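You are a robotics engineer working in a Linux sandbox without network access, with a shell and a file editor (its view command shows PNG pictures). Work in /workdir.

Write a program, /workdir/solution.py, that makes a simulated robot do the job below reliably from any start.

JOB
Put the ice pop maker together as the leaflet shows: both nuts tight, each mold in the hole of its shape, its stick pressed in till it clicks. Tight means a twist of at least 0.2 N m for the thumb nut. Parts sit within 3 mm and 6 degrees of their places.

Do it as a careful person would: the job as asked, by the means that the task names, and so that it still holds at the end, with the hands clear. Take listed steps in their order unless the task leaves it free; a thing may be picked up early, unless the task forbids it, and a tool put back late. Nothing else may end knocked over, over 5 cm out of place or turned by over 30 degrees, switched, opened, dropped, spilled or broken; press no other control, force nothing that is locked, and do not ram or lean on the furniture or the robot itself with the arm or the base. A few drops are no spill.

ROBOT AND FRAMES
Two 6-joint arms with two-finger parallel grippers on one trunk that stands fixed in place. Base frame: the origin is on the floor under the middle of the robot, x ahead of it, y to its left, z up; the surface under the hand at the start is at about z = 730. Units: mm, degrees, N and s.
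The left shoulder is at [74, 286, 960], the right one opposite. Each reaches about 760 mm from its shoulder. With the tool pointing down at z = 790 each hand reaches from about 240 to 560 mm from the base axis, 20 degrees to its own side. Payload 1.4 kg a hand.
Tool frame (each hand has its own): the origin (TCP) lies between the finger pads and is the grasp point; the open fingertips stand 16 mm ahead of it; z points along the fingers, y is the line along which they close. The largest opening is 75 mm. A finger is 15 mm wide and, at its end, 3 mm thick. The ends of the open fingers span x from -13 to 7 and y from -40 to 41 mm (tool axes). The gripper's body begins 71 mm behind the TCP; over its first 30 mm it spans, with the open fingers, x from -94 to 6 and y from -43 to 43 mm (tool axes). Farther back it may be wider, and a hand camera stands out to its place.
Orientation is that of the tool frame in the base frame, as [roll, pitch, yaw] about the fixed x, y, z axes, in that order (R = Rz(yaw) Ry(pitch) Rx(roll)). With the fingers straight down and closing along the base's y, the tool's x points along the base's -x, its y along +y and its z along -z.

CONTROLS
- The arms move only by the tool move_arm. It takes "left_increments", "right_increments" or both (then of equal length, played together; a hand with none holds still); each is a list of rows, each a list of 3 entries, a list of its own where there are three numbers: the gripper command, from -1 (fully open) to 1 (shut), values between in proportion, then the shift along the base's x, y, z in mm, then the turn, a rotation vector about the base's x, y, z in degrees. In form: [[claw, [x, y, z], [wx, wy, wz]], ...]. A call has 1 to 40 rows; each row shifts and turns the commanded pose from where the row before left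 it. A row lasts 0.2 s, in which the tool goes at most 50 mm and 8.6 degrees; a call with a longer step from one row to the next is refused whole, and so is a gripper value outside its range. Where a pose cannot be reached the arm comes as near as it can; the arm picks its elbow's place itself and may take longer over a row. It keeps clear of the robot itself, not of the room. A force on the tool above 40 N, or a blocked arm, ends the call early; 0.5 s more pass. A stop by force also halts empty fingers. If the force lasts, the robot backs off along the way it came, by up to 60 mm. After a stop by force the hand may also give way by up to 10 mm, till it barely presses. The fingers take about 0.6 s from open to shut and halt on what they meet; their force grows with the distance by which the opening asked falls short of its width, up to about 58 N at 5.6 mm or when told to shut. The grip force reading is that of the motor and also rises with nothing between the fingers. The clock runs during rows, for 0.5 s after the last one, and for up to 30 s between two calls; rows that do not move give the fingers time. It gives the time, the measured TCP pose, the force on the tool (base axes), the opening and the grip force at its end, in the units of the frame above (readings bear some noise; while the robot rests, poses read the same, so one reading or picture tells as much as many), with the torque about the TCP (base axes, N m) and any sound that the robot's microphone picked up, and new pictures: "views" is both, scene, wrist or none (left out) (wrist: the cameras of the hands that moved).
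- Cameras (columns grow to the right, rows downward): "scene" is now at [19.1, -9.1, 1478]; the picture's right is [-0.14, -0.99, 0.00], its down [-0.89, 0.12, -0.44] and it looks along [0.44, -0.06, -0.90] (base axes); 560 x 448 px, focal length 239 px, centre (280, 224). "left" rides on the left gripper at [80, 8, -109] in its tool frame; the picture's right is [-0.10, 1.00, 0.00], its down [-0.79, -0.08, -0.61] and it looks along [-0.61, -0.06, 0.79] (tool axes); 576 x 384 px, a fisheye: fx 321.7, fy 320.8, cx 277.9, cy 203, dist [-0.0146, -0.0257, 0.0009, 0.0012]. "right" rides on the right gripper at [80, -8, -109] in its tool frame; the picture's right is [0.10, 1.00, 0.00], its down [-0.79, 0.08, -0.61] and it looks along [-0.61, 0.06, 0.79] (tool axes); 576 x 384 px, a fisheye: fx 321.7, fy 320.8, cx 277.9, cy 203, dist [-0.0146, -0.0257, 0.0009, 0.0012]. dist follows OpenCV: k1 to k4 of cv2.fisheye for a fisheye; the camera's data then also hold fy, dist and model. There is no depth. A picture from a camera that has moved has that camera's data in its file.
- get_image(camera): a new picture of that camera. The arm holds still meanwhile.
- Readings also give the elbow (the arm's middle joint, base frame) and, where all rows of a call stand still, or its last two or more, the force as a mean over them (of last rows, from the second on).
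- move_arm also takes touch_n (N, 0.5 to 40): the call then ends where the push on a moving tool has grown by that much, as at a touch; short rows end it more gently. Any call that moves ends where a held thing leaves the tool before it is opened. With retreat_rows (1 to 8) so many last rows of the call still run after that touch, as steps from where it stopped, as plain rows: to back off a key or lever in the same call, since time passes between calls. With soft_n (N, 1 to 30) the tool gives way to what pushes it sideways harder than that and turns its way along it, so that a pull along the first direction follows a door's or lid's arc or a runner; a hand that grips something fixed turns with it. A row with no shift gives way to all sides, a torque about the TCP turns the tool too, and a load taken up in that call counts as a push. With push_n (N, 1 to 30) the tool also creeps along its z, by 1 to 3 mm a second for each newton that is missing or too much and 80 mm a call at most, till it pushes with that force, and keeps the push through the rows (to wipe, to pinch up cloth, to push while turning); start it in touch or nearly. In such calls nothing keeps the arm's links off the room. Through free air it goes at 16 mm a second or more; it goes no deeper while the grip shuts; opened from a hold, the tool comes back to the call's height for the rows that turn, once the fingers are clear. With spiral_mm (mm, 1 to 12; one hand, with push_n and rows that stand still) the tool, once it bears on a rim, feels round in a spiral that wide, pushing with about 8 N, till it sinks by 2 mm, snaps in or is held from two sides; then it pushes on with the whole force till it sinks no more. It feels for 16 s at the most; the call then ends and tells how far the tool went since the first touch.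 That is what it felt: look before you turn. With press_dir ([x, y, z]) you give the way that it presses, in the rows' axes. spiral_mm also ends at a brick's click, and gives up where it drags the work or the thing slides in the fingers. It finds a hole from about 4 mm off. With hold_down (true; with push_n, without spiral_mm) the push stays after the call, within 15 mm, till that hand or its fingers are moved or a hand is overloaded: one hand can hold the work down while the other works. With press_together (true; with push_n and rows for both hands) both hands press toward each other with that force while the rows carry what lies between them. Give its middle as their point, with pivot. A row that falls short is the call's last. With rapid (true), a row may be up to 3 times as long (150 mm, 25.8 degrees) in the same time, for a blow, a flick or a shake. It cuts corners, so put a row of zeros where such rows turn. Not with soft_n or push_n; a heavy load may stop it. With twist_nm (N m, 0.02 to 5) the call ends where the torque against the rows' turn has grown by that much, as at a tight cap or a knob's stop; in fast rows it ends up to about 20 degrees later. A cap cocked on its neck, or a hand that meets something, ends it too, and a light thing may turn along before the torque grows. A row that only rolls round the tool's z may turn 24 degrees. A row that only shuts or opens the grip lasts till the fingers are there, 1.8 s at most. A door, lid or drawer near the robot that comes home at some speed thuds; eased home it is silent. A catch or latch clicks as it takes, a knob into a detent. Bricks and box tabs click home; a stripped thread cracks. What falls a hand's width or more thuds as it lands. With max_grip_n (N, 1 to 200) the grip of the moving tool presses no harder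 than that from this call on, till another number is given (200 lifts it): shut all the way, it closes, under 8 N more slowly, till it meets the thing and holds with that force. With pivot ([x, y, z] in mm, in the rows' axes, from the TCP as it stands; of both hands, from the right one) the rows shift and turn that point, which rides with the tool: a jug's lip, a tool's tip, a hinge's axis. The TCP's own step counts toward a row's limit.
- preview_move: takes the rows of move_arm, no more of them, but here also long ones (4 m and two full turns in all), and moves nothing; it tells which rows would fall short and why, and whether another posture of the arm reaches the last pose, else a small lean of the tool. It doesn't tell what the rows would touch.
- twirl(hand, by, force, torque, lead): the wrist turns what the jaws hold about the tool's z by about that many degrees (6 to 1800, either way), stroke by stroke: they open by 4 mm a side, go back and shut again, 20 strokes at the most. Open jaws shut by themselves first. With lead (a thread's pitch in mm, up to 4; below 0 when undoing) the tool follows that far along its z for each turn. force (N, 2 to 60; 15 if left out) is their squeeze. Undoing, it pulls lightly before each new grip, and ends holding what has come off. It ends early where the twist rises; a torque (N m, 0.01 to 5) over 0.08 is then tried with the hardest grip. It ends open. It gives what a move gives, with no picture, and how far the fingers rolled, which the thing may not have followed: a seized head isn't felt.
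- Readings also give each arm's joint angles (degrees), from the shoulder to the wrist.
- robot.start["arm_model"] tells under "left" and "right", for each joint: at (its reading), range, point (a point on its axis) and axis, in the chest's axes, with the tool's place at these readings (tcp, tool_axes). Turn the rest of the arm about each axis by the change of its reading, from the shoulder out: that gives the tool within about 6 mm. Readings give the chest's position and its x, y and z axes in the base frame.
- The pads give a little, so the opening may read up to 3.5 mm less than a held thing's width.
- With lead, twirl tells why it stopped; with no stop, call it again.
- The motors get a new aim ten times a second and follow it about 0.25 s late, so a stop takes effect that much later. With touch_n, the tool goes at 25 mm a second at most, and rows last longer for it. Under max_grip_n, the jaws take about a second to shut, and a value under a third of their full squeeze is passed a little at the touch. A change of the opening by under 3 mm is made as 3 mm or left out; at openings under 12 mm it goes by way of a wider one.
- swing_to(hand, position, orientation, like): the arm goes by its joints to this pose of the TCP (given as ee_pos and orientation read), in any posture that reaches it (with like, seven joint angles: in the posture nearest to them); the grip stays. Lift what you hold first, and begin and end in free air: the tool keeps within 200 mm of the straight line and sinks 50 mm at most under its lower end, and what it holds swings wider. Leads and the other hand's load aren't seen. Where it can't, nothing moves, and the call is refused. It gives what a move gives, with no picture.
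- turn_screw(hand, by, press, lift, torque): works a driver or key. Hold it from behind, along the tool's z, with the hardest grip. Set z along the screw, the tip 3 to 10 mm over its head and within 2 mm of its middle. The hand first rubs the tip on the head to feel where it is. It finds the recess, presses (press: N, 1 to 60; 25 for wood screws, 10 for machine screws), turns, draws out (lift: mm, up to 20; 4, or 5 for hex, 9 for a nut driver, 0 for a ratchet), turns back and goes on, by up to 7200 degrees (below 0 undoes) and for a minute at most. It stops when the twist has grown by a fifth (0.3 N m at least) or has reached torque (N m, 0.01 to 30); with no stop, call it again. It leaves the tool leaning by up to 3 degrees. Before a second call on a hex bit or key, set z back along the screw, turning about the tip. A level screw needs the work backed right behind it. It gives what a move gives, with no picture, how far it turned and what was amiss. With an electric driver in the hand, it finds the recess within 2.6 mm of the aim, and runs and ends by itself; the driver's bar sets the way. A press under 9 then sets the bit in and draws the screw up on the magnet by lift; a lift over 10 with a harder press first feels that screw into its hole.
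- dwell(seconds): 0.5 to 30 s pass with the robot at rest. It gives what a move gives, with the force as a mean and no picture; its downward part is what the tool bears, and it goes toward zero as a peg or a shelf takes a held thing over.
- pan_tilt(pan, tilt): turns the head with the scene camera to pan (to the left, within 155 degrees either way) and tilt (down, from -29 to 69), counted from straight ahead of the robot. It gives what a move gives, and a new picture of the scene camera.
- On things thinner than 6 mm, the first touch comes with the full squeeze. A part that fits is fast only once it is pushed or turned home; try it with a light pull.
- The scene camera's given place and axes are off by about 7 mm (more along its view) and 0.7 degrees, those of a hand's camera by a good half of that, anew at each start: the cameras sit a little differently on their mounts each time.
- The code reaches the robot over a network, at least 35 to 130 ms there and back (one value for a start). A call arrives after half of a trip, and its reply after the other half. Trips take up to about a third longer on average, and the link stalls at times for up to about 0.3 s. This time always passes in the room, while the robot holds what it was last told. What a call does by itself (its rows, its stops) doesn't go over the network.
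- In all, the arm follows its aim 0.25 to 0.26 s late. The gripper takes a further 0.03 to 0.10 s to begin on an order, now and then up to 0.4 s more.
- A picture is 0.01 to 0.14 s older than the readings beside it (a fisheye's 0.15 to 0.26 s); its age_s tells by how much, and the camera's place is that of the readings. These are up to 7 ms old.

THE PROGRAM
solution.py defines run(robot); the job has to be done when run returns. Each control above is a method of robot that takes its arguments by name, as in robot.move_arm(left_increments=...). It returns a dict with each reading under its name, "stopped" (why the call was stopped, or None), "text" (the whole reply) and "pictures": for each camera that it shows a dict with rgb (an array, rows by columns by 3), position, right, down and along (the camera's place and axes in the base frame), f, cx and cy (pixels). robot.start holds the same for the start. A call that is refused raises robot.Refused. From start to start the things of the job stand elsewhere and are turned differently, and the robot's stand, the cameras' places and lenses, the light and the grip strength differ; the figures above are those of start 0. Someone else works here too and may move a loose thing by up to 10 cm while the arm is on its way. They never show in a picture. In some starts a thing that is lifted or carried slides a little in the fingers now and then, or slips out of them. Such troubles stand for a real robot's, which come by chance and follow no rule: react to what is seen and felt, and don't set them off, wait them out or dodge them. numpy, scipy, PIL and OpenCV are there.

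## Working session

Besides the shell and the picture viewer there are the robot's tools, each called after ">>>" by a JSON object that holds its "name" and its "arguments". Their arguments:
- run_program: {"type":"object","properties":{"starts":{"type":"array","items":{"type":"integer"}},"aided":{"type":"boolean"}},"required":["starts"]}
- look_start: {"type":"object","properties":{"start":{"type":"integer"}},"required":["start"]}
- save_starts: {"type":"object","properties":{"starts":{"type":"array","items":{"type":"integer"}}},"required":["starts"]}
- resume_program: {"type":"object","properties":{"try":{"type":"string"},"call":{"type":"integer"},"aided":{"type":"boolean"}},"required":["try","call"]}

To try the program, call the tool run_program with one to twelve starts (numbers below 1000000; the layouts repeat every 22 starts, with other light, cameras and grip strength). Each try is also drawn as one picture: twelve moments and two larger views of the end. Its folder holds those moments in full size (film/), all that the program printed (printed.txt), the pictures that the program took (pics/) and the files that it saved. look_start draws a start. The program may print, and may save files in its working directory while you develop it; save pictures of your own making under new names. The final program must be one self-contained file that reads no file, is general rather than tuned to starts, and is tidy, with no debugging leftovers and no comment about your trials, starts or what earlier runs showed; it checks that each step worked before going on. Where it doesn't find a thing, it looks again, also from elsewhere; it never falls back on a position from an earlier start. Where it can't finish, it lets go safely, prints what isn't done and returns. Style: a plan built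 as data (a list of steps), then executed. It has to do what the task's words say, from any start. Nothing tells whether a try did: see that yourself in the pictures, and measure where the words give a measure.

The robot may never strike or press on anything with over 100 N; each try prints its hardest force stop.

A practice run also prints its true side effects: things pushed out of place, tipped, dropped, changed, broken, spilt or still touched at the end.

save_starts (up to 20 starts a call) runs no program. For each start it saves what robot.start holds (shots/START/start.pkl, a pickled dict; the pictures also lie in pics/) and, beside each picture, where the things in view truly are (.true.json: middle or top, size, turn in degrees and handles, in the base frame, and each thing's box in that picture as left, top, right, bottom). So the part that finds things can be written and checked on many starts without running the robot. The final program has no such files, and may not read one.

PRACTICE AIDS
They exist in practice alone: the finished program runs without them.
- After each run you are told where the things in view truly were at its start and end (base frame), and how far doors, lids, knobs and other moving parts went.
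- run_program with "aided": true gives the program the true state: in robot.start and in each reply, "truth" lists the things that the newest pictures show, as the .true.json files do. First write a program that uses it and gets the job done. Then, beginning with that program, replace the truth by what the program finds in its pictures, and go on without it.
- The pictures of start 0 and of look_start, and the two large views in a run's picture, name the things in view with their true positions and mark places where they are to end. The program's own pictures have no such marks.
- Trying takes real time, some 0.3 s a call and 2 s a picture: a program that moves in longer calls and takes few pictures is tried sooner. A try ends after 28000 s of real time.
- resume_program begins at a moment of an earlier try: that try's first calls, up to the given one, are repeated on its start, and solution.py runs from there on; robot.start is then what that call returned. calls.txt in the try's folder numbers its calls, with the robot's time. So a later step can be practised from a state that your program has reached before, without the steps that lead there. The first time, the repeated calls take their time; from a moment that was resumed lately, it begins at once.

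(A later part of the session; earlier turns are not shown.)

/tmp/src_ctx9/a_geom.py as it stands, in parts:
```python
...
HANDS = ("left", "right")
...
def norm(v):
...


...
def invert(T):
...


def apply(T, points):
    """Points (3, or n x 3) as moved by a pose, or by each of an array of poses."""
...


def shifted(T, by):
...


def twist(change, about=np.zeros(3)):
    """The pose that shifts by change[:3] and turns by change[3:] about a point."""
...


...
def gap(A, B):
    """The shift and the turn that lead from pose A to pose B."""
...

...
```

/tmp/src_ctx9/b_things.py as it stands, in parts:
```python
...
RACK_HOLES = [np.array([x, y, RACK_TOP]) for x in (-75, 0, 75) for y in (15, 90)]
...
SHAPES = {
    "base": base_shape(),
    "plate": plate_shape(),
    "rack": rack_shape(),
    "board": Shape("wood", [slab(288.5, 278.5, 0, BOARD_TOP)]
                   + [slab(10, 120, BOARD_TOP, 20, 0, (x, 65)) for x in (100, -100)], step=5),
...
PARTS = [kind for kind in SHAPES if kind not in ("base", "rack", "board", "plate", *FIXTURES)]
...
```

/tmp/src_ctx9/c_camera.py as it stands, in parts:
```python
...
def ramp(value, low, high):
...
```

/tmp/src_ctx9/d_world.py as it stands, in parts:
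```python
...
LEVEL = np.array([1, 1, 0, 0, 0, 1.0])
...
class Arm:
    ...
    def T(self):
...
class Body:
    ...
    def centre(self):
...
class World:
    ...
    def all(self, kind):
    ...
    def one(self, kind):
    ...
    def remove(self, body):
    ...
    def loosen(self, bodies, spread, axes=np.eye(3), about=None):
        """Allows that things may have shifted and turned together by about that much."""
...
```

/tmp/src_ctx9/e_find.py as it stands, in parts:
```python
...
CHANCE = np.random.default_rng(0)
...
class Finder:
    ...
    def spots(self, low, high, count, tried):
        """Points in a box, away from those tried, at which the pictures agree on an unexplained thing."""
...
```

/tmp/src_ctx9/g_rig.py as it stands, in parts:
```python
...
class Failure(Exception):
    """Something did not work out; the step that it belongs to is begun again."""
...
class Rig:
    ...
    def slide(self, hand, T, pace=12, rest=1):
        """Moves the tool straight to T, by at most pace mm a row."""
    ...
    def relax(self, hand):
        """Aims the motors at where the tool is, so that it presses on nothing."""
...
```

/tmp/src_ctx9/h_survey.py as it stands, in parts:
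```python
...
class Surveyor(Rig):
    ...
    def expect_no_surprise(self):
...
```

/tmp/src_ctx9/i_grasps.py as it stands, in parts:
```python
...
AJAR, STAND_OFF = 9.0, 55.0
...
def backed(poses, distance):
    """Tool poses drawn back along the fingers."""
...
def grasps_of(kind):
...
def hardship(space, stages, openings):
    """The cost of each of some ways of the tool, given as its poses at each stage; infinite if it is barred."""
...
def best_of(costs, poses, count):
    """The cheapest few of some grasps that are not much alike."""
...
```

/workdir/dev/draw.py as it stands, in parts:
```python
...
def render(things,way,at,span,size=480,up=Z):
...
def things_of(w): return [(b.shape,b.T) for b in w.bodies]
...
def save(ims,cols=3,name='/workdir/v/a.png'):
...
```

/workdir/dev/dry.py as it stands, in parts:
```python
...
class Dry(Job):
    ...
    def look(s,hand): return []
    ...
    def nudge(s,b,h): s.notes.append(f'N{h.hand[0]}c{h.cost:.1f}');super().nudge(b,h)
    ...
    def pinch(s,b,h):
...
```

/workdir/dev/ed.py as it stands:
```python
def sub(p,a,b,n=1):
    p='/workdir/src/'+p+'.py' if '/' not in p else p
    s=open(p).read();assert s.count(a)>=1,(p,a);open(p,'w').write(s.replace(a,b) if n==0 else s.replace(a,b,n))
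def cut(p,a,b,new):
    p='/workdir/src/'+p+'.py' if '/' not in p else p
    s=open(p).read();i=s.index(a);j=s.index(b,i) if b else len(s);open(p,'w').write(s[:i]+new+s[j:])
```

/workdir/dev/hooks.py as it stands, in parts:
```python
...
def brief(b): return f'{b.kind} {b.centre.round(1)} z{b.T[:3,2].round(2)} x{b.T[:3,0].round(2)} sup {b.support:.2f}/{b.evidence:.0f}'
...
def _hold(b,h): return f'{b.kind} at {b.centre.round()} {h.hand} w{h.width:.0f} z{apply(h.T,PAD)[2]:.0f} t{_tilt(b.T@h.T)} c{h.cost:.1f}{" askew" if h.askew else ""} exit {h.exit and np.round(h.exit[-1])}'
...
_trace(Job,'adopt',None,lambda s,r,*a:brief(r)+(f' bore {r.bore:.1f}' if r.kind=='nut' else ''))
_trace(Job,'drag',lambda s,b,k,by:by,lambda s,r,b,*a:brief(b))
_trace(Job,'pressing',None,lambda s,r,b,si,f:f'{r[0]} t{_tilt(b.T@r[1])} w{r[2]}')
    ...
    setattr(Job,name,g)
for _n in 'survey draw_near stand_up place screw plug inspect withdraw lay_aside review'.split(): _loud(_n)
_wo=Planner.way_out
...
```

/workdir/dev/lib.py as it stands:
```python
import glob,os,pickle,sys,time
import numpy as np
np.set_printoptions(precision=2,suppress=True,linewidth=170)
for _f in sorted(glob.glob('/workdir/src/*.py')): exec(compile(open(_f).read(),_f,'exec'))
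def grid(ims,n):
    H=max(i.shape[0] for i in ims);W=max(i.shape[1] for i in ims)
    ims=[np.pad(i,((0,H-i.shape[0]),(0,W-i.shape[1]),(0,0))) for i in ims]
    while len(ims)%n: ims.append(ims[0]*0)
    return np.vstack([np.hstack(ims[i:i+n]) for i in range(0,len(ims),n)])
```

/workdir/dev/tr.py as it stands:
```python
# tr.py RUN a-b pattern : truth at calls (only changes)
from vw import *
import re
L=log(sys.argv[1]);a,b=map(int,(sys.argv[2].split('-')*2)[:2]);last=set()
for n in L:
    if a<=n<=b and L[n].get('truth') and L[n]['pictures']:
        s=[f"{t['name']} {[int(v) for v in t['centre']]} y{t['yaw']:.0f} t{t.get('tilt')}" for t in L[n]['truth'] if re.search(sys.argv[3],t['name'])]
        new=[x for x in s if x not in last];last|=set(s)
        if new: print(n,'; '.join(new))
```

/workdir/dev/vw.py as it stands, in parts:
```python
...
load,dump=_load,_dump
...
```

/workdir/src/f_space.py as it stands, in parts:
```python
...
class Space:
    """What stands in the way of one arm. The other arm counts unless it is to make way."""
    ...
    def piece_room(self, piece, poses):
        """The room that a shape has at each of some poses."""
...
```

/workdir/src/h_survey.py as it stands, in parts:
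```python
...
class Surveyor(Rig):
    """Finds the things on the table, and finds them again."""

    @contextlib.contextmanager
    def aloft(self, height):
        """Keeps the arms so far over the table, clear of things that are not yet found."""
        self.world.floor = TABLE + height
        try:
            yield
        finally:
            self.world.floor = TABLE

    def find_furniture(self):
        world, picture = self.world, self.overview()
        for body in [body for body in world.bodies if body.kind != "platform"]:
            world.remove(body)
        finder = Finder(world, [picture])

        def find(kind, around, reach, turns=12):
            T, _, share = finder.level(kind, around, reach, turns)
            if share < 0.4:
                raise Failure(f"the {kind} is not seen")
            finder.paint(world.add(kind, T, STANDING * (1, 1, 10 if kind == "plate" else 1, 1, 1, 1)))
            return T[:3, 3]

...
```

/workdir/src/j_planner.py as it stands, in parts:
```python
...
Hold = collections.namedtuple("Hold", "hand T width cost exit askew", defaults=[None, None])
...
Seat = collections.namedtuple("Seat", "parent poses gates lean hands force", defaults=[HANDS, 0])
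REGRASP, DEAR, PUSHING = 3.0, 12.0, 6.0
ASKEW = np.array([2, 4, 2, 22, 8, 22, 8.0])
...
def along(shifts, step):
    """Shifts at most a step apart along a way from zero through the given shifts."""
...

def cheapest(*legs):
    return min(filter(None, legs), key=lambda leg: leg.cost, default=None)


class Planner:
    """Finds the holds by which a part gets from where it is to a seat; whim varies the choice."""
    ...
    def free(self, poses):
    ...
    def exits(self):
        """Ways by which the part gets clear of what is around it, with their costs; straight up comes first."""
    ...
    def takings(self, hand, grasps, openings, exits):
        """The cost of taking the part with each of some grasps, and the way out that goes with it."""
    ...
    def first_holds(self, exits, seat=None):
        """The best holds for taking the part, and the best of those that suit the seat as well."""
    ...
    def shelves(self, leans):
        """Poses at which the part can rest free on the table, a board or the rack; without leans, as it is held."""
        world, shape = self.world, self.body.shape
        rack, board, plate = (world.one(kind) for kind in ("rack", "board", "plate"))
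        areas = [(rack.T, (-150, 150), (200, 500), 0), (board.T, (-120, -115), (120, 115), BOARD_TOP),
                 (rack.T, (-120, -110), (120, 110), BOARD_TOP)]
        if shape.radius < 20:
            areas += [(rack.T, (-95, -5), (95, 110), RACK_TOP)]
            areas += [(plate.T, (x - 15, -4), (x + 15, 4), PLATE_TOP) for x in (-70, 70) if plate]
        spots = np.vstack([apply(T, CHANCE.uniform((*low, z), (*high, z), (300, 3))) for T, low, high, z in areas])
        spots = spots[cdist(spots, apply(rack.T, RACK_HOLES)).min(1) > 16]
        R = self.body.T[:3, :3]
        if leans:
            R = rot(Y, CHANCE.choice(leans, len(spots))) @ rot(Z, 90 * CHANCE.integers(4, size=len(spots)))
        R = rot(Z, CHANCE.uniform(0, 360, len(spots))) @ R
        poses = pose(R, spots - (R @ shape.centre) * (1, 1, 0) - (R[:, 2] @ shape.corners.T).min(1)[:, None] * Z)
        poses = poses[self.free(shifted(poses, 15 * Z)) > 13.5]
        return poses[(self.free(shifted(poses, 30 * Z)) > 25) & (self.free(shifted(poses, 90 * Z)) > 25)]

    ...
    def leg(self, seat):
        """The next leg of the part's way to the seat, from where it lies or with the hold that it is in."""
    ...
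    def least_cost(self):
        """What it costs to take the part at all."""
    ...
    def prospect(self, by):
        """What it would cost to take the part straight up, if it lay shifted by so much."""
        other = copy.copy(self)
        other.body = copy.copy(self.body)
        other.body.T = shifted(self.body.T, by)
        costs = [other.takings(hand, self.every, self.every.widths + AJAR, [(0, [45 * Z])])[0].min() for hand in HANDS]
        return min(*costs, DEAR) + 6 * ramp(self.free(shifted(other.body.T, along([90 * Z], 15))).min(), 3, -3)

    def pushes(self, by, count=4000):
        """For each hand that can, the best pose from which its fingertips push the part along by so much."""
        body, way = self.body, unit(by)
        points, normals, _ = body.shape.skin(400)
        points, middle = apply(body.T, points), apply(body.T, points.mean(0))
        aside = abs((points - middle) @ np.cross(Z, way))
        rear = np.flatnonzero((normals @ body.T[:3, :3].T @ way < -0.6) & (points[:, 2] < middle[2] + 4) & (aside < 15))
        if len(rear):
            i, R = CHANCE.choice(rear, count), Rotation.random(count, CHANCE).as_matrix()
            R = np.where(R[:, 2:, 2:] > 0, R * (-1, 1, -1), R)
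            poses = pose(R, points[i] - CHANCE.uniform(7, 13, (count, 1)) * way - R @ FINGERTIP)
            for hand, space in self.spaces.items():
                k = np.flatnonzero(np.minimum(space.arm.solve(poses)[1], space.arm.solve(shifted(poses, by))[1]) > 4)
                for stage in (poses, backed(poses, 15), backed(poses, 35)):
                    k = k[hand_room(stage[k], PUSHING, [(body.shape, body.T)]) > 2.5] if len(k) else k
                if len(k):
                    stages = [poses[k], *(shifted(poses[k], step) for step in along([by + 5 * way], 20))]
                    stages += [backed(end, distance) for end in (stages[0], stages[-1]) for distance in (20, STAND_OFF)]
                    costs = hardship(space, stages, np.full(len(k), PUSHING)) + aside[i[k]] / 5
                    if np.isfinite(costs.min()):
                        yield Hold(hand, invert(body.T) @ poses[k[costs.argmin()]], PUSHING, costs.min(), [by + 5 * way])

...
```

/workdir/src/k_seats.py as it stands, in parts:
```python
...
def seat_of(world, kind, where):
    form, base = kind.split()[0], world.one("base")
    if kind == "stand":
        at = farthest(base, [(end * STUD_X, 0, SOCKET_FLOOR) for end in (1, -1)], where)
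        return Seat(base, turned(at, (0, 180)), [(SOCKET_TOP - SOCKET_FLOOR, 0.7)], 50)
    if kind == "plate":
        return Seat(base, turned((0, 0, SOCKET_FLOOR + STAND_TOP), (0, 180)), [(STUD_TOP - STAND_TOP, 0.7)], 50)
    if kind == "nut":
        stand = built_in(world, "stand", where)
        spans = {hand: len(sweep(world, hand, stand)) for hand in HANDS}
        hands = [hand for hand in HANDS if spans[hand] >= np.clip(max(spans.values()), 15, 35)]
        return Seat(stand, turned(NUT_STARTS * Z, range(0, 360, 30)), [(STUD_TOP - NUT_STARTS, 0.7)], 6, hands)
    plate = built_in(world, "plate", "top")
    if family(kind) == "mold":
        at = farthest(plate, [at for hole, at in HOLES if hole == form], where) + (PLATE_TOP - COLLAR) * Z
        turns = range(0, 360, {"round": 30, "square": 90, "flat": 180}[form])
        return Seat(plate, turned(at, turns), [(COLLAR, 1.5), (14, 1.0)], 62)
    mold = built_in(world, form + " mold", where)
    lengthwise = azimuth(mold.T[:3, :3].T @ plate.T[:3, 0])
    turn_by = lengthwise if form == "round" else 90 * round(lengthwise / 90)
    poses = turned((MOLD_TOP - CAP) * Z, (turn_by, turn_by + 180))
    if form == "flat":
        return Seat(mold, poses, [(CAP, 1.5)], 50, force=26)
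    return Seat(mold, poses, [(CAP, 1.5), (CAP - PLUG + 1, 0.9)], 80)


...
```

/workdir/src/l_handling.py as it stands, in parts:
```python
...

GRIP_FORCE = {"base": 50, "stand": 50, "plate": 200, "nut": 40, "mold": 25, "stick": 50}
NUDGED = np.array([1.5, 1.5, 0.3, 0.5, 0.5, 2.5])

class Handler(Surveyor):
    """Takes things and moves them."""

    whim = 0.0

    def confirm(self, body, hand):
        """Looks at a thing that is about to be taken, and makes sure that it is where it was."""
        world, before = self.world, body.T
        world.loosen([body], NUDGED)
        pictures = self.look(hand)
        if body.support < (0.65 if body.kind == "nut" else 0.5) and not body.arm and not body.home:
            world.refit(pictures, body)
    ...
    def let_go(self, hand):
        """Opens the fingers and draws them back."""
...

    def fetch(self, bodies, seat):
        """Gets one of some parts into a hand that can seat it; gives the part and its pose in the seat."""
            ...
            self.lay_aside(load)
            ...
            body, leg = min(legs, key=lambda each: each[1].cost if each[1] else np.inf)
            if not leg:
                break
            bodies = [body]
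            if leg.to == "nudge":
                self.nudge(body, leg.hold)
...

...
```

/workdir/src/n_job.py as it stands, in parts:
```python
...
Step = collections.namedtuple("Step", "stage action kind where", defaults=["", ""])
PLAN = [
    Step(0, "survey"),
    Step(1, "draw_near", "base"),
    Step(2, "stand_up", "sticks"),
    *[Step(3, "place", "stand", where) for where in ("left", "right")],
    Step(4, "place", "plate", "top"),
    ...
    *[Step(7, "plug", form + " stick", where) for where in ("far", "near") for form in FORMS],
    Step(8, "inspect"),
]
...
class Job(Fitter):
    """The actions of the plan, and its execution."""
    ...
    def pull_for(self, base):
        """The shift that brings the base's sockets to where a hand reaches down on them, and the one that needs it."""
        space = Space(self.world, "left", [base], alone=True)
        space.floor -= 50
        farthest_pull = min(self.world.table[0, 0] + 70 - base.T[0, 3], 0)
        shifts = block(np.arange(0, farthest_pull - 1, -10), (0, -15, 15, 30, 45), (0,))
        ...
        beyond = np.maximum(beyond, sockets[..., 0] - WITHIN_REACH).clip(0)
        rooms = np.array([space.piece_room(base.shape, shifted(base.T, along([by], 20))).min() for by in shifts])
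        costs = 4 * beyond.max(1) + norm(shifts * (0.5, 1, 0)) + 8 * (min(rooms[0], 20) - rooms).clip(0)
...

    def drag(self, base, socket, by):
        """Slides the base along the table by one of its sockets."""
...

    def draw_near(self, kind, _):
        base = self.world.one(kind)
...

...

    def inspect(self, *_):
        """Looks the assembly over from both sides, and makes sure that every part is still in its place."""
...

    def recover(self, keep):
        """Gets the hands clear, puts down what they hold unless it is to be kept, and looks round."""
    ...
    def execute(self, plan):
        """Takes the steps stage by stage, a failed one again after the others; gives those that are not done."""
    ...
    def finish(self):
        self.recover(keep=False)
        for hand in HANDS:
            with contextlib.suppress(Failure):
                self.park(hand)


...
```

```bash
cd /workdir/dev; export OMP_NUM_THREADS=1 OPENBLAS_NUM_THREADS=1; cat > /tmp/e1.py <<'E'
from ed import *
cut('n_job','    def drag(self, base, socket, by):','    def draw_near(self','')
sub('l_handling','''    def fetch(self, bodies, seat):''','''    def drag(self, body, near, by, riders=()):
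        """Slides the base or the rack along the table by a socket near a point, with what rides on it."""
        every, holds, group = grasps_of(body.kind), [], [body, *riders]
        poses = body.T @ every.poses
        for hand in HANDS:
            costs = hardship(Space(self.world, hand, alone=True), [poses, backed(poses, STAND_OFF)], every.widths + AJAR)
            stages = [shifted(poses, by / 2), shifted(poses, by), backed(shifted(poses, by), 50)]
            costs += hardship(Space(self.world, hand, group, alone=True), stages, every.widths + AJAR)
            costs += every.costs + poses[:, 2, 2] + norm(poses[:, :3, 3] - near) / 100
            costs += self.whim * CHANCE.random(len(costs))
            holds += [Hold(hand, every.poses[i], every.widths[i], costs[i]) for i in best_of(costs, poses, 1)]
        if not holds:
            raise Failure(f"no hand reaches the {body.kind}")
        hold = min(holds, key=lambda hold: hold.cost)
        hand, arm = hold.hand, self.arms[hold.hand]
        self.pinch(body, hold)
        start = arm.T
        for pace in (6, 3):
            self.slide(hand, shifted(start, by), pace)
        for each in group:
            each.T = twist(np.concatenate(gap(start, arm.T)) * LEVEL, start[:3, 3]) @ each.T
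        self.world.loosen(group, np.array([2, 2, 0.1, 0.05, 0.05, 3]), about=arm.T[:3, 3])
        self.relax(hand)
        self.let_go(hand)
        self.look(hand)
        self.expect_no_surprise()

    def cargo(self, rack):
        """The loose parts that rest on the rack."""
        return [body for body in self.world.bodies if body.kind in PARTS and not body.arm and not body.home
                and (abs(apply(invert(rack.T), body.centre)[:2]) < 115).all()]

    def draw_rack(self, part):
        """Slides the rack nearer, if a part on it is much easier to take then; tells whether it did."""
        world, rack, costs = self.world, self.world.one("rack"), []
        cargo, by = self.cargo(rack), (world.table[0, 0] + 70 - rack.T[0, 3]) * X
        if part not in cargo or norm(by) < 50 or self.whim > 2:
            return False
        for shift in (by, -by):
            costs.append(Planner(world, part).least_cost())
            for body in [rack, *cargo]:
                body.T = shifted(body.T, shift)
        if costs[1] > min(costs[0] - 3, HARD):
            return False
        if sliding_room(world, rack, by, cargo) < 8:
            if self.whim < 1:
                raise Failure("other things lie in the way of the rack")
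            return False
        self.rack_place = self.rack_place or tuple(rack.T[:3, 3])
        self.drag(rack, rack.centre, by, cargo)
        return True

    def fetch(self, bodies, seat):''')
sub('l_handling','''            if not leg:
                break
            bodies = [body]
''','''            if (not leg or leg.to == "nudge" or leg.hold.cost > HARD) and self.draw_rack(body):
                continue
            if not leg:
                break
            bodies = [body]
''')
sub('l_handling','''    whim = 0.0
''','''    whim, rack_place = 0.0, None
''')
sub('l_handling','{"base": 50,','{"base": 50, "rack": 50,')
sub('l_handling','''

class Handler(Surveyor):''','''

def sliding_room(world, body, by, riders=()):
    """The least room that a thing has while it slides along the table by so much."""
    space = Space(world, "left", [body, *riders], alone=True)
    space.floor -= 50
    return space.piece_room(body.shape, shifted(body.T, along([by], 20))).min()


class Handler(Surveyor):''')
sub('n_job','''        space = Space(self.world, "left", [base], alone=True)
        space.floor -= 50
''','')
sub('n_job','''np.array([space.piece_room(base.shape, shifted(base.T, along([by], 20))).min() for by in shifts])''','''np.array([sliding_room(self.world, base, by) for by in shifts])''')
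sub('j_planner','REGRASP, DEAR, PUSHING = 3.0, 12.0, 6.0','REGRASP, HARD, DEAR = 3.0, 8.0, 12.0  # Costs.\nPUSHING = 6.0  # The opening with which the fingertips push.')
sub('j_planner','''        spots = spots[cdist(spots, apply(rack.T, RACK_HOLES)).min(1) > 16]
''','''        spots = spots[(cdist(spots, apply(rack.T, RACK_HOLES)).min(1) > 16) & (spots[:, 0] > world.table[0, 0] + 40)]
''')
sub('i_grasps','''    if kind == "stand":
        return [((0, y, z), X''','''    if kind == "rack":
        return [((x + along, -80, 17.5), Y, 22.5, abs(along) / 40) for x in (0, 95) for along in (-20, 0, 20)]
    if kind == "stand":
        return [((0, y, z), X''')
sub('n_job','''    Step(8, "inspect"),''','''    Step(8, "put_back", "rack"),
    Step(9, "inspect"),''')
sub('n_job','''    def inspect(self, *_):''','''    def put_back(self, kind, _):
        """Slides the rack back to its place, if it was drawn nearer."""
        rack = self.world.one(kind)
        for _ in range(3):
            if not self.rack_place or norm(self.rack_place - rack.T[:3, 3]) < 20:
                return
            self.drag(rack, rack.centre, (self.rack_place - rack.T[:3, 3]) * (1, 1, 0), self.cargo(rack))
        raise Failure("the rack does not go back to its place")

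    def inspect(self, *_):''')
sub('n_job','''        self.recover(keep=False)
        for hand in HANDS:
''','''        self.recover(keep=False)
        with contextlib.suppress(Failure):
            self.put_back("rack", "")
        for hand in HANDS:
''')
E
PYTHONPATH=. python3 /tmp/e1.py; sed -i "s/_trace(Job,'drag',lambda s,b,k,by:by/_trace(Job,'drag',lambda s,b,k,by,*a:by/; s/place screw plug inspect/place screw plug put_back inspect/" hooks.py; (V=1 A=6 python3 dry.py 16 > /tmp/d16.txt 2>&1 &) ; A=6 python3 dry.py 14; sleep 45; cat /tmp/d16.txt
```

```text
layout 14
  stand up sticks: lw10t61c17.1A over rw11t68c0.1 >rack t15 (216s) | 
  plug far flat stick: rw52t46c6.8 >flat t45 Plt15 (15s) | 
  LEFT [] cpu 335 sim 917
layout 16
  survey:  | 
  draw near base: rw21t15c3.9 | 
  stand up sticks:  (20s) | 
  place left stand: rw12t15c0.1 >base t15 | 
  place right stand: rw12t30c0.2 >base t30 | 
  place top plate: lw12t45c1.9 >base t45 | 
  screw right nut: rw25t3c0.2 sweep59 | 
  screw left nut: rw25t2c0.3 sweep58 | 
  place far round mold: rw40t30c0.1 >plat t30 | 
  place far square mold: rw36t30c0.1 >plat t30 | 
  place far flat mold: lw26t45c0.1 >plat t45 | 
  place near round mold: rw40t30c0.1 >plat t30 | 
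  place near square mold: lw36t45c0.1 >plat t45 | 
  place near flat mold: rw26t45c0.3 >plat t45 | 
  plug far round stick: rw11t15c0.2 >roun t15 Prt5 | 
  plug far square stick: rw11t14c1.8 over lw3t84c0.4 over rw11t93c0.4 >squa t15 Prt5 (45s) | 
  plug far flat stick: rw11t15c0.2 >flat t15 Prt10 | 
  plug near round stick: rw11t15c0.2 >roun t15 Prt20 | 
  plug near square stick: rw10t87c13.2A over lw11t47c1.3 >squa t45 Prt20 (44s) | 
  plug near flat stick: rw10t18c0.6 over lw52t91c1.0 over rw11t36c0.8 >flat t15 Prt20 | 
  put back rack:  | 
  inspect:  | 
  LEFT [] cpu 158 sim 841
```

```bash
cd /workdir/dev; grep -v ' low \[' ../runs/029_start14/out.txt | sed -n '/stand up/,/place left stand/p' | cut -c1-170 | head -30;  grep -v ' low \[' ../runs/028_start3/out.txt | sed -n '/stand up/,/place left stand/p' | cut -c1-170 | head -30; export OMP_NUM_THREADS=1 OPENBLAS_NUM_THREADS=1; cat > /tmp/t.py <<'E'
from draw import *
from vw import _hold
for f in ('worlds/16.pkl','/workdir/runs/030_start16/w/job808.pkl'):
  for k in range(2):
    w=load(f);w=getattr(w,'world',w);b=max([s for s in w.all('square stick') if not s.home],key=lambda s:s.centre[0]);r=w.one('rack')
    for s in w.all('stand')+w.all('nut'): w.remove(s)
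    c0=Planner(w,b).least_cost();by=(w.table[0,0]+70-r.T[0,3])*X
    for o in (b,r): o.T=shifted(o.T,by)
    print(brief(b),by,c0,Planner(w,b).least_cost(),sliding_room(w,r,-by,[b]))
E
PYTHONPATH=.:$PYTHONPATH python3 /tmp/t.py
```

```text
== [78] t=179.0 cpu=30 stand up sticks #0
  [78] pinch round stick at [ 440. -192.  763.] left w10 z2 t61 c12.8 exit [  0. 105.  59.]
stand up sticks, attempt 1: the left hand does not get to the round stick
== [88] t=224.5 cpu=133 stand up sticks #1
  [88] pinch round stick at [ 439. -189.  764.] right w3 z2 t44 c9.9 askew exit [  0. 105.  59.]
stand up sticks, attempt 2: the round stick has moved
== [91] t=267.7 cpu=245 stand up sticks #2
  [91] pinch round stick at [ 435. -187.  763.] right w3 z2 t47 c7.6 askew exit [ 0. 98. 59.]
  [98] pinch -> opening 1.8
  [118] take -> sup 0.89/106 off plan [-4.6  0.4  3.2  0.8 13.7  1.2]
  [118] hand_over [434.  39. 966.]
  [121] pinch round stick at [434.  42. 970.] left w11 z82 t70 c1.9 exit None
  [127] pinch -> opening 11.3
  [131] hand_over -> sup 0.87/88 off plan [-0.2 -0.1 -0.1  0.1 -0.3 -0.2]
  [131] insert t45
  [140] insert -> [0.8 0.5 0.5]
  [144] set_in -> [ 1.2 -1.1  0.5] sup 0.84/80
== [144] t=380.6 cpu=356 place left stand #0
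== [76] t=176.5 cpu=36 stand up sticks #0
  [76] pinch flat stick at [ 544. -291.  755.] left w3 z8 t80 c6.5 askew exit [ 27. 101.  67.]
  [86] pinch -> opening 2.0
  [95] take -> sup 0.87/74 off plan [ 1.6  0.1 -1.  -0.2  3.2  0.2]
  [95] hand_over [449. 125. 920.]
  [97] pinch flat stick at [453. 123. 919.] right w11 z82 t75 c0.2 exit None
  [103] pinch -> opening 11.2
  [107] hand_over -> sup 0.87/55 off plan [ 0.6  0.3 -2.  -0.4 -0.3 -0.3]
  [107] insert t15
  [117] feel_for -> -2.4 [2.1, 0.4, 0.6]
  [121] insert -> [0.9 4.1 0.1]
  [125] set_in -> [1.6 0.4 0.4] sup 0.86/67
== [125] t=297.2 cpu=82 place left stand #0
square stick [ 428.1 -501.3  759.8] z[ 0.75 -0.61 -0.26] x[ 0.2  -0.17  0.97] sup 0.72/125 [-127.53   -0.     -0.  ] 12.241303118007252 5.8910302281481455 -3.8682526886979787
square stick [ 428.1 -501.3  759.8] z[ 0.75 -0.61 -0.26] x[ 0.2  -0.17  0.97] sup 0.72/125 [-127.53   -0.     -0.  ] 14.274812499674852 4.75139031039909 -3.8682526886979787
square stick [ 430.7 -501.9  760.8] z[ 0.75 -0.61 -0.25] x[ 0.19 -0.17  0.97] sup 0.00/0 [-128.72   -0.     -0.  ] 11.652607143767627 5.8382184028302335 -3.9952473876848558
square stick [ 430.7 -501.9  760.8] z[ 0.75 -0.61 -0.25] x[ 0.19 -0.17  0.97] sup 0.00/0 [-128.72   -0.     -0.  ] 12.087657561683972 4.633215648930726 -3.9952473876848558
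```

```bash
cd /workdir/dev; export OMP_NUM_THREADS=1 OPENBLAS_NUM_THREADS=1; cat > t80.py <<'E'
from draw import *
from vw import _hold
job=load('/workdir/runs/029_start14/w/job78.pkl');w=job.world;b=[s for s in w.all('round stick') if s.T[2,2]<.9];print([brief(x) for x in b]);b=min(b,key=lambda s:norm(s.centre-(440,-192,763)))
th=things_of(w);ims=[]
for way in (-Y-.15*Z+.05*X,-Y-.6*Z+.5*X,Y-.2*Z): ims.append(render([t for t in th if t[0] is not SHAPES['leaflet'] and (way[1]>0 or t[0] in (SHAPES['rack'],b.shape) or abs(t[1][1,3]-b.centre[1])<200)],way,b.centre,320,size=400))
save(ims,3)
p=Planner(w,b);t=time.time();ex=list(itertools.islice(p.exits(),10));print('exits',time.time()-t)
for c,way in ex[:10:2]: print(round(c,1),np.array(way)[::3].astype(int).tolist(),p.free(shifted(b.T,np.array(way)))[::3].round())
for k in range(2):
    t=time.time();hs=Planner(w,b).first_holds(ex);print([_hold(b,h)[34:] for h in sorted(hs,key=lambda h:h.cost)[:4]],round(time.time()-t))
    t=time.time();hs=Planner(w,b).first_holds([(0,[3*Z])]);print([_hold(b,h)[34:] for h in sorted(hs,key=lambda h:h.cost)[:4]],round(time.time()-t))
t=time.time();n=Planner(w,b).nudge();print(n and (n.cost,_hold(b,n.hold)),time.time()-t)
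E
python3 t80.py &
cat > /tmp/t.py <<'E'
import sys;sys.argv=['x'];from dry import *
import dry
f=Job.draw_rack
lc=Planner.least_cost
def lc2(s): r=lc(s);sys.stderr.write(f'least {r}\n');return r
Planner.least_cost=lc2
def g(s,p):
    sys.stderr.write(f'draw_rack {brief(p)} {[b.kind for b in s.cargo(s.world.one("rack"))]}\n');dump(s.world,'/tmp/w16.pkl');return f(s,p)
Job.draw_rack=g
vw.ATTEMPTS=6;dry.VERBOSE=0
w=load('worlds/16.pkl');job=Dry(w);job.name='16';job.done=[];print(job.execute(PLAN))
E
PYTHONPATH=.:$PYTHONPATH python3 /tmp/t.py > /tmp/o.txt 2>&1; wait; cat /tmp/o.txt
```

```text
['round stick [ 300.3 -230.4  762.1] z[ 0.17  0.94 -0.28] x[0.03 0.28 0.96] sup 0.00/0', 'round stick [ 440.2 -192.4  763.4] z[ 0.08 -0.87 -0.48] x[-0.66 -0.41  0.63] sup 0.00/0']
exits 5.111307621002197
4.3 [[0, 0, 1], [0, 21, 11], [0, 42, 14], [0, 63, 11], [0, 77, 24], [0, 98, 38], [0, 112, 52]] [-4.  4.  5.  5.  8.  9. 14.]
4.4 [[0, 0, 1], [7, 21, 11], [21, 42, 14], [42, 63, 11], [63, 84, 24], [70, 105, 38], [70, 112, 59]] [-4.  5.  5.  5.  9. 12. 14.]
4.7 [[0, 0, 1], [7, 21, 11], [21, 42, 14], [42, 63, 11], [63, 84, 24], [84, 105, 38], [105, 112, 45], [126, 112, 52]] [-4.  5.  5.  5.  9. 11. 15. 18.]
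5.2 [[0, 0, 1], [7, 21, 11], [21, 42, 14], [42, 63, 11], [63, 84, 24], [84, 105, 31], [105, 112, 31], [126, 105, 38], [133, 84, 38], [147, 63, 52], [154, 42, 59]] [-4.  5.  5.  5.  9. 11. 14. 11. 14. 15. 22.]
5.7 [[0, 0, 1], [7, 21, 11], [21, 42, 14], [42, 63, 11], [63, 84, 24], [84, 105, 31], [105, 112, 31], [126, 105, 38], [133, 84, 45], [147, 63, 59], [147, 42, 59], [147, 21, 59], [147, 0, 59], [147, -21, 59]] [-4.  5.  5.  5.  9. 11. 14. 11. 15. 16. 16. 16. 16. 16.]
[' right w3 z2 t38 c13.9 askew exit [  0. 112.  59.]', ' left w10 z2 t72 c14.7 exit [  0. 112.  59.]', ' left w10 z2 t61 c15.2 exit [  0. 112.  59.]', ' right w3 z2 t43 c15.5 askew exit [-56. 112.  59.]'] 13
[' left w3 z2 t72 c10.7 askew exit [0. 0. 3.]', ' left w10 z2 t51 c12.0 askew exit [0. 0. 3.]', ' left w10 z2 t83 c12.7 askew exit [0. 0. 3.]'] 11
[' left w10 z2 t72 c14.7 exit [  0. 112.  59.]', ' left w10 z2 t61 c15.2 exit [  0. 112.  59.]', ' left w10 z2 t61 c17.2 askew exit [  0. 112.  59.]'] 12
[' left w10 z2 t72 c12.5 askew exit [0. 0. 3.]'] 11
None 0.11139059066772461
least 1.8090957783335258
least 0.6425894535977092
least 11.356454311468944
least inf
draw_rack square stick [ 555.6 -501.3  759.8] z[ 0.75 -0.61 -0.26] x[ 0.2  -0.17  0.97] sup 0.72/125 ['square stick']
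least 6.904140433178487
least 4.914619229364861
  plug near square stick: rw10t87c13.2A over lw11t47c1.3 >squa t45 Prt20 (43s) | 
[]
```

View /workdir/v/a.png

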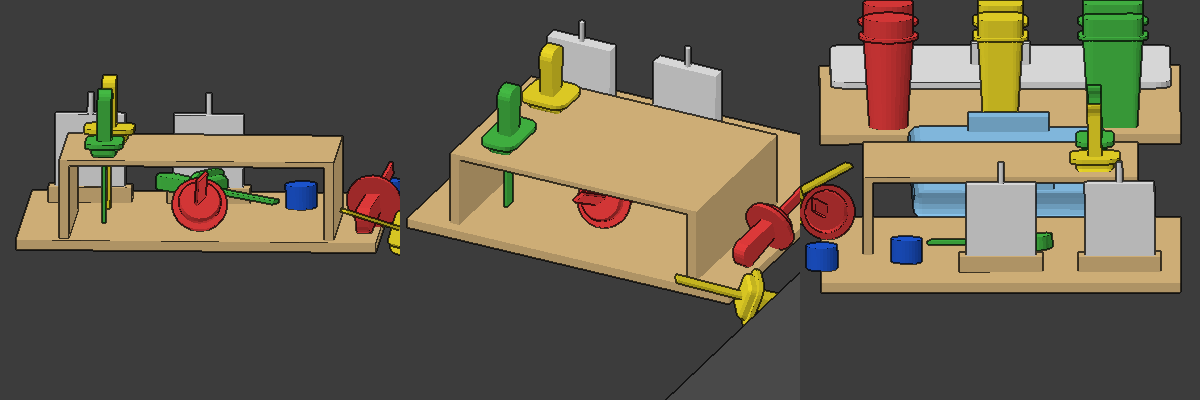

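```bash
cd /workdir/dev; export OMP_NUM_THREADS=1 OPENBLAS_NUM_THREADS=1; cat > /tmp/e1.py <<'E'
from ed import *
sub('l_handling','''    def draw_rack(self, part):
        """Slides the rack nearer, if a part on it is much easier to take then; tells whether it did."""
        world, rack, costs = self.world, self.world.one("rack"), []
        cargo, by = self.cargo(rack), (world.table[0, 0] + 70 - rack.T[0, 3]) * X
        if part not in cargo or norm(by) < 50 or self.whim > 2:
            return False
        for shift in (by, -by):
            costs.append(Planner(world, part).least_cost())
            for body in [rack, *cargo]:
                body.T = shifted(body.T, shift)
        if costs[1] > min(costs[0] - 3, HARD):
            return False
''','''    def draw_rack(self, part, cost):
        """Slides the rack nearer, if a part on it costs much less to take then; tells whether it did."""
        world, rack = self.world, self.world.one("rack")
        cargo, by = self.cargo(rack), (world.table[0, 0] + 70 - rack.T[0, 3]) * X
        if part not in cargo or norm(by) < 50 or self.whim > 2:
            return False
        with imagined([rack, *cargo], by):
            if Planner(world, part).least_cost() > min(cost - 2.5, HARD):
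                return False
''')
sub('l_handling','''            if (not leg or leg.to == "nudge" or leg.hold.cost > HARD) and self.draw_rack(body):
                continue
''','''            cost = leg.hold.cost + 2 * min(self.whim, 1) if leg and leg.to != "nudge" else np.inf
            if cost > HARD and self.draw_rack(body, cost):
                continue
''')
sub('j_planner','''def cheapest(*legs):''','''@contextlib.contextmanager
def imagined(bodies, by):
    """Has some things lie shifted for a while."""
    poses = [body.T for body in bodies]
    for body in bodies:
        body.T = shifted(body.T, by)
    try:
        yield
    finally:
        for body, T in zip(bodies, poses):
            body.T = T


def cheapest(*legs):''')
cut('j_planner','''        other = copy.copy(self)
''','''    def pushes(self''','''        with imagined([self.body], by):
            costs = [self.takings(hand, self.every, self.every.widths + AJAR, [(0, [45 * Z])])[0].min() for hand in HANDS]
            return min(*costs, DEAR) + 6 * ramp(self.free(shifted(self.body.T, along([90 * Z], 15))).min(), 3, -3)

''')
E
PYTHONPATH=. python3 /tmp/e1.py; python3 tr.py 029_start14 0-100 'round pop' | cut -c1-200; python3 sh.py 029_start14 0.7 n4 1-92
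```

```text
0 round pop stick [299, -229, 762] y80 t107; round pop stick [436, -185, 762] y-70 t107
91 round pop stick [299, -230, 762] y80 t107; round pop stick [435, -186, 762] y-70 t107
```

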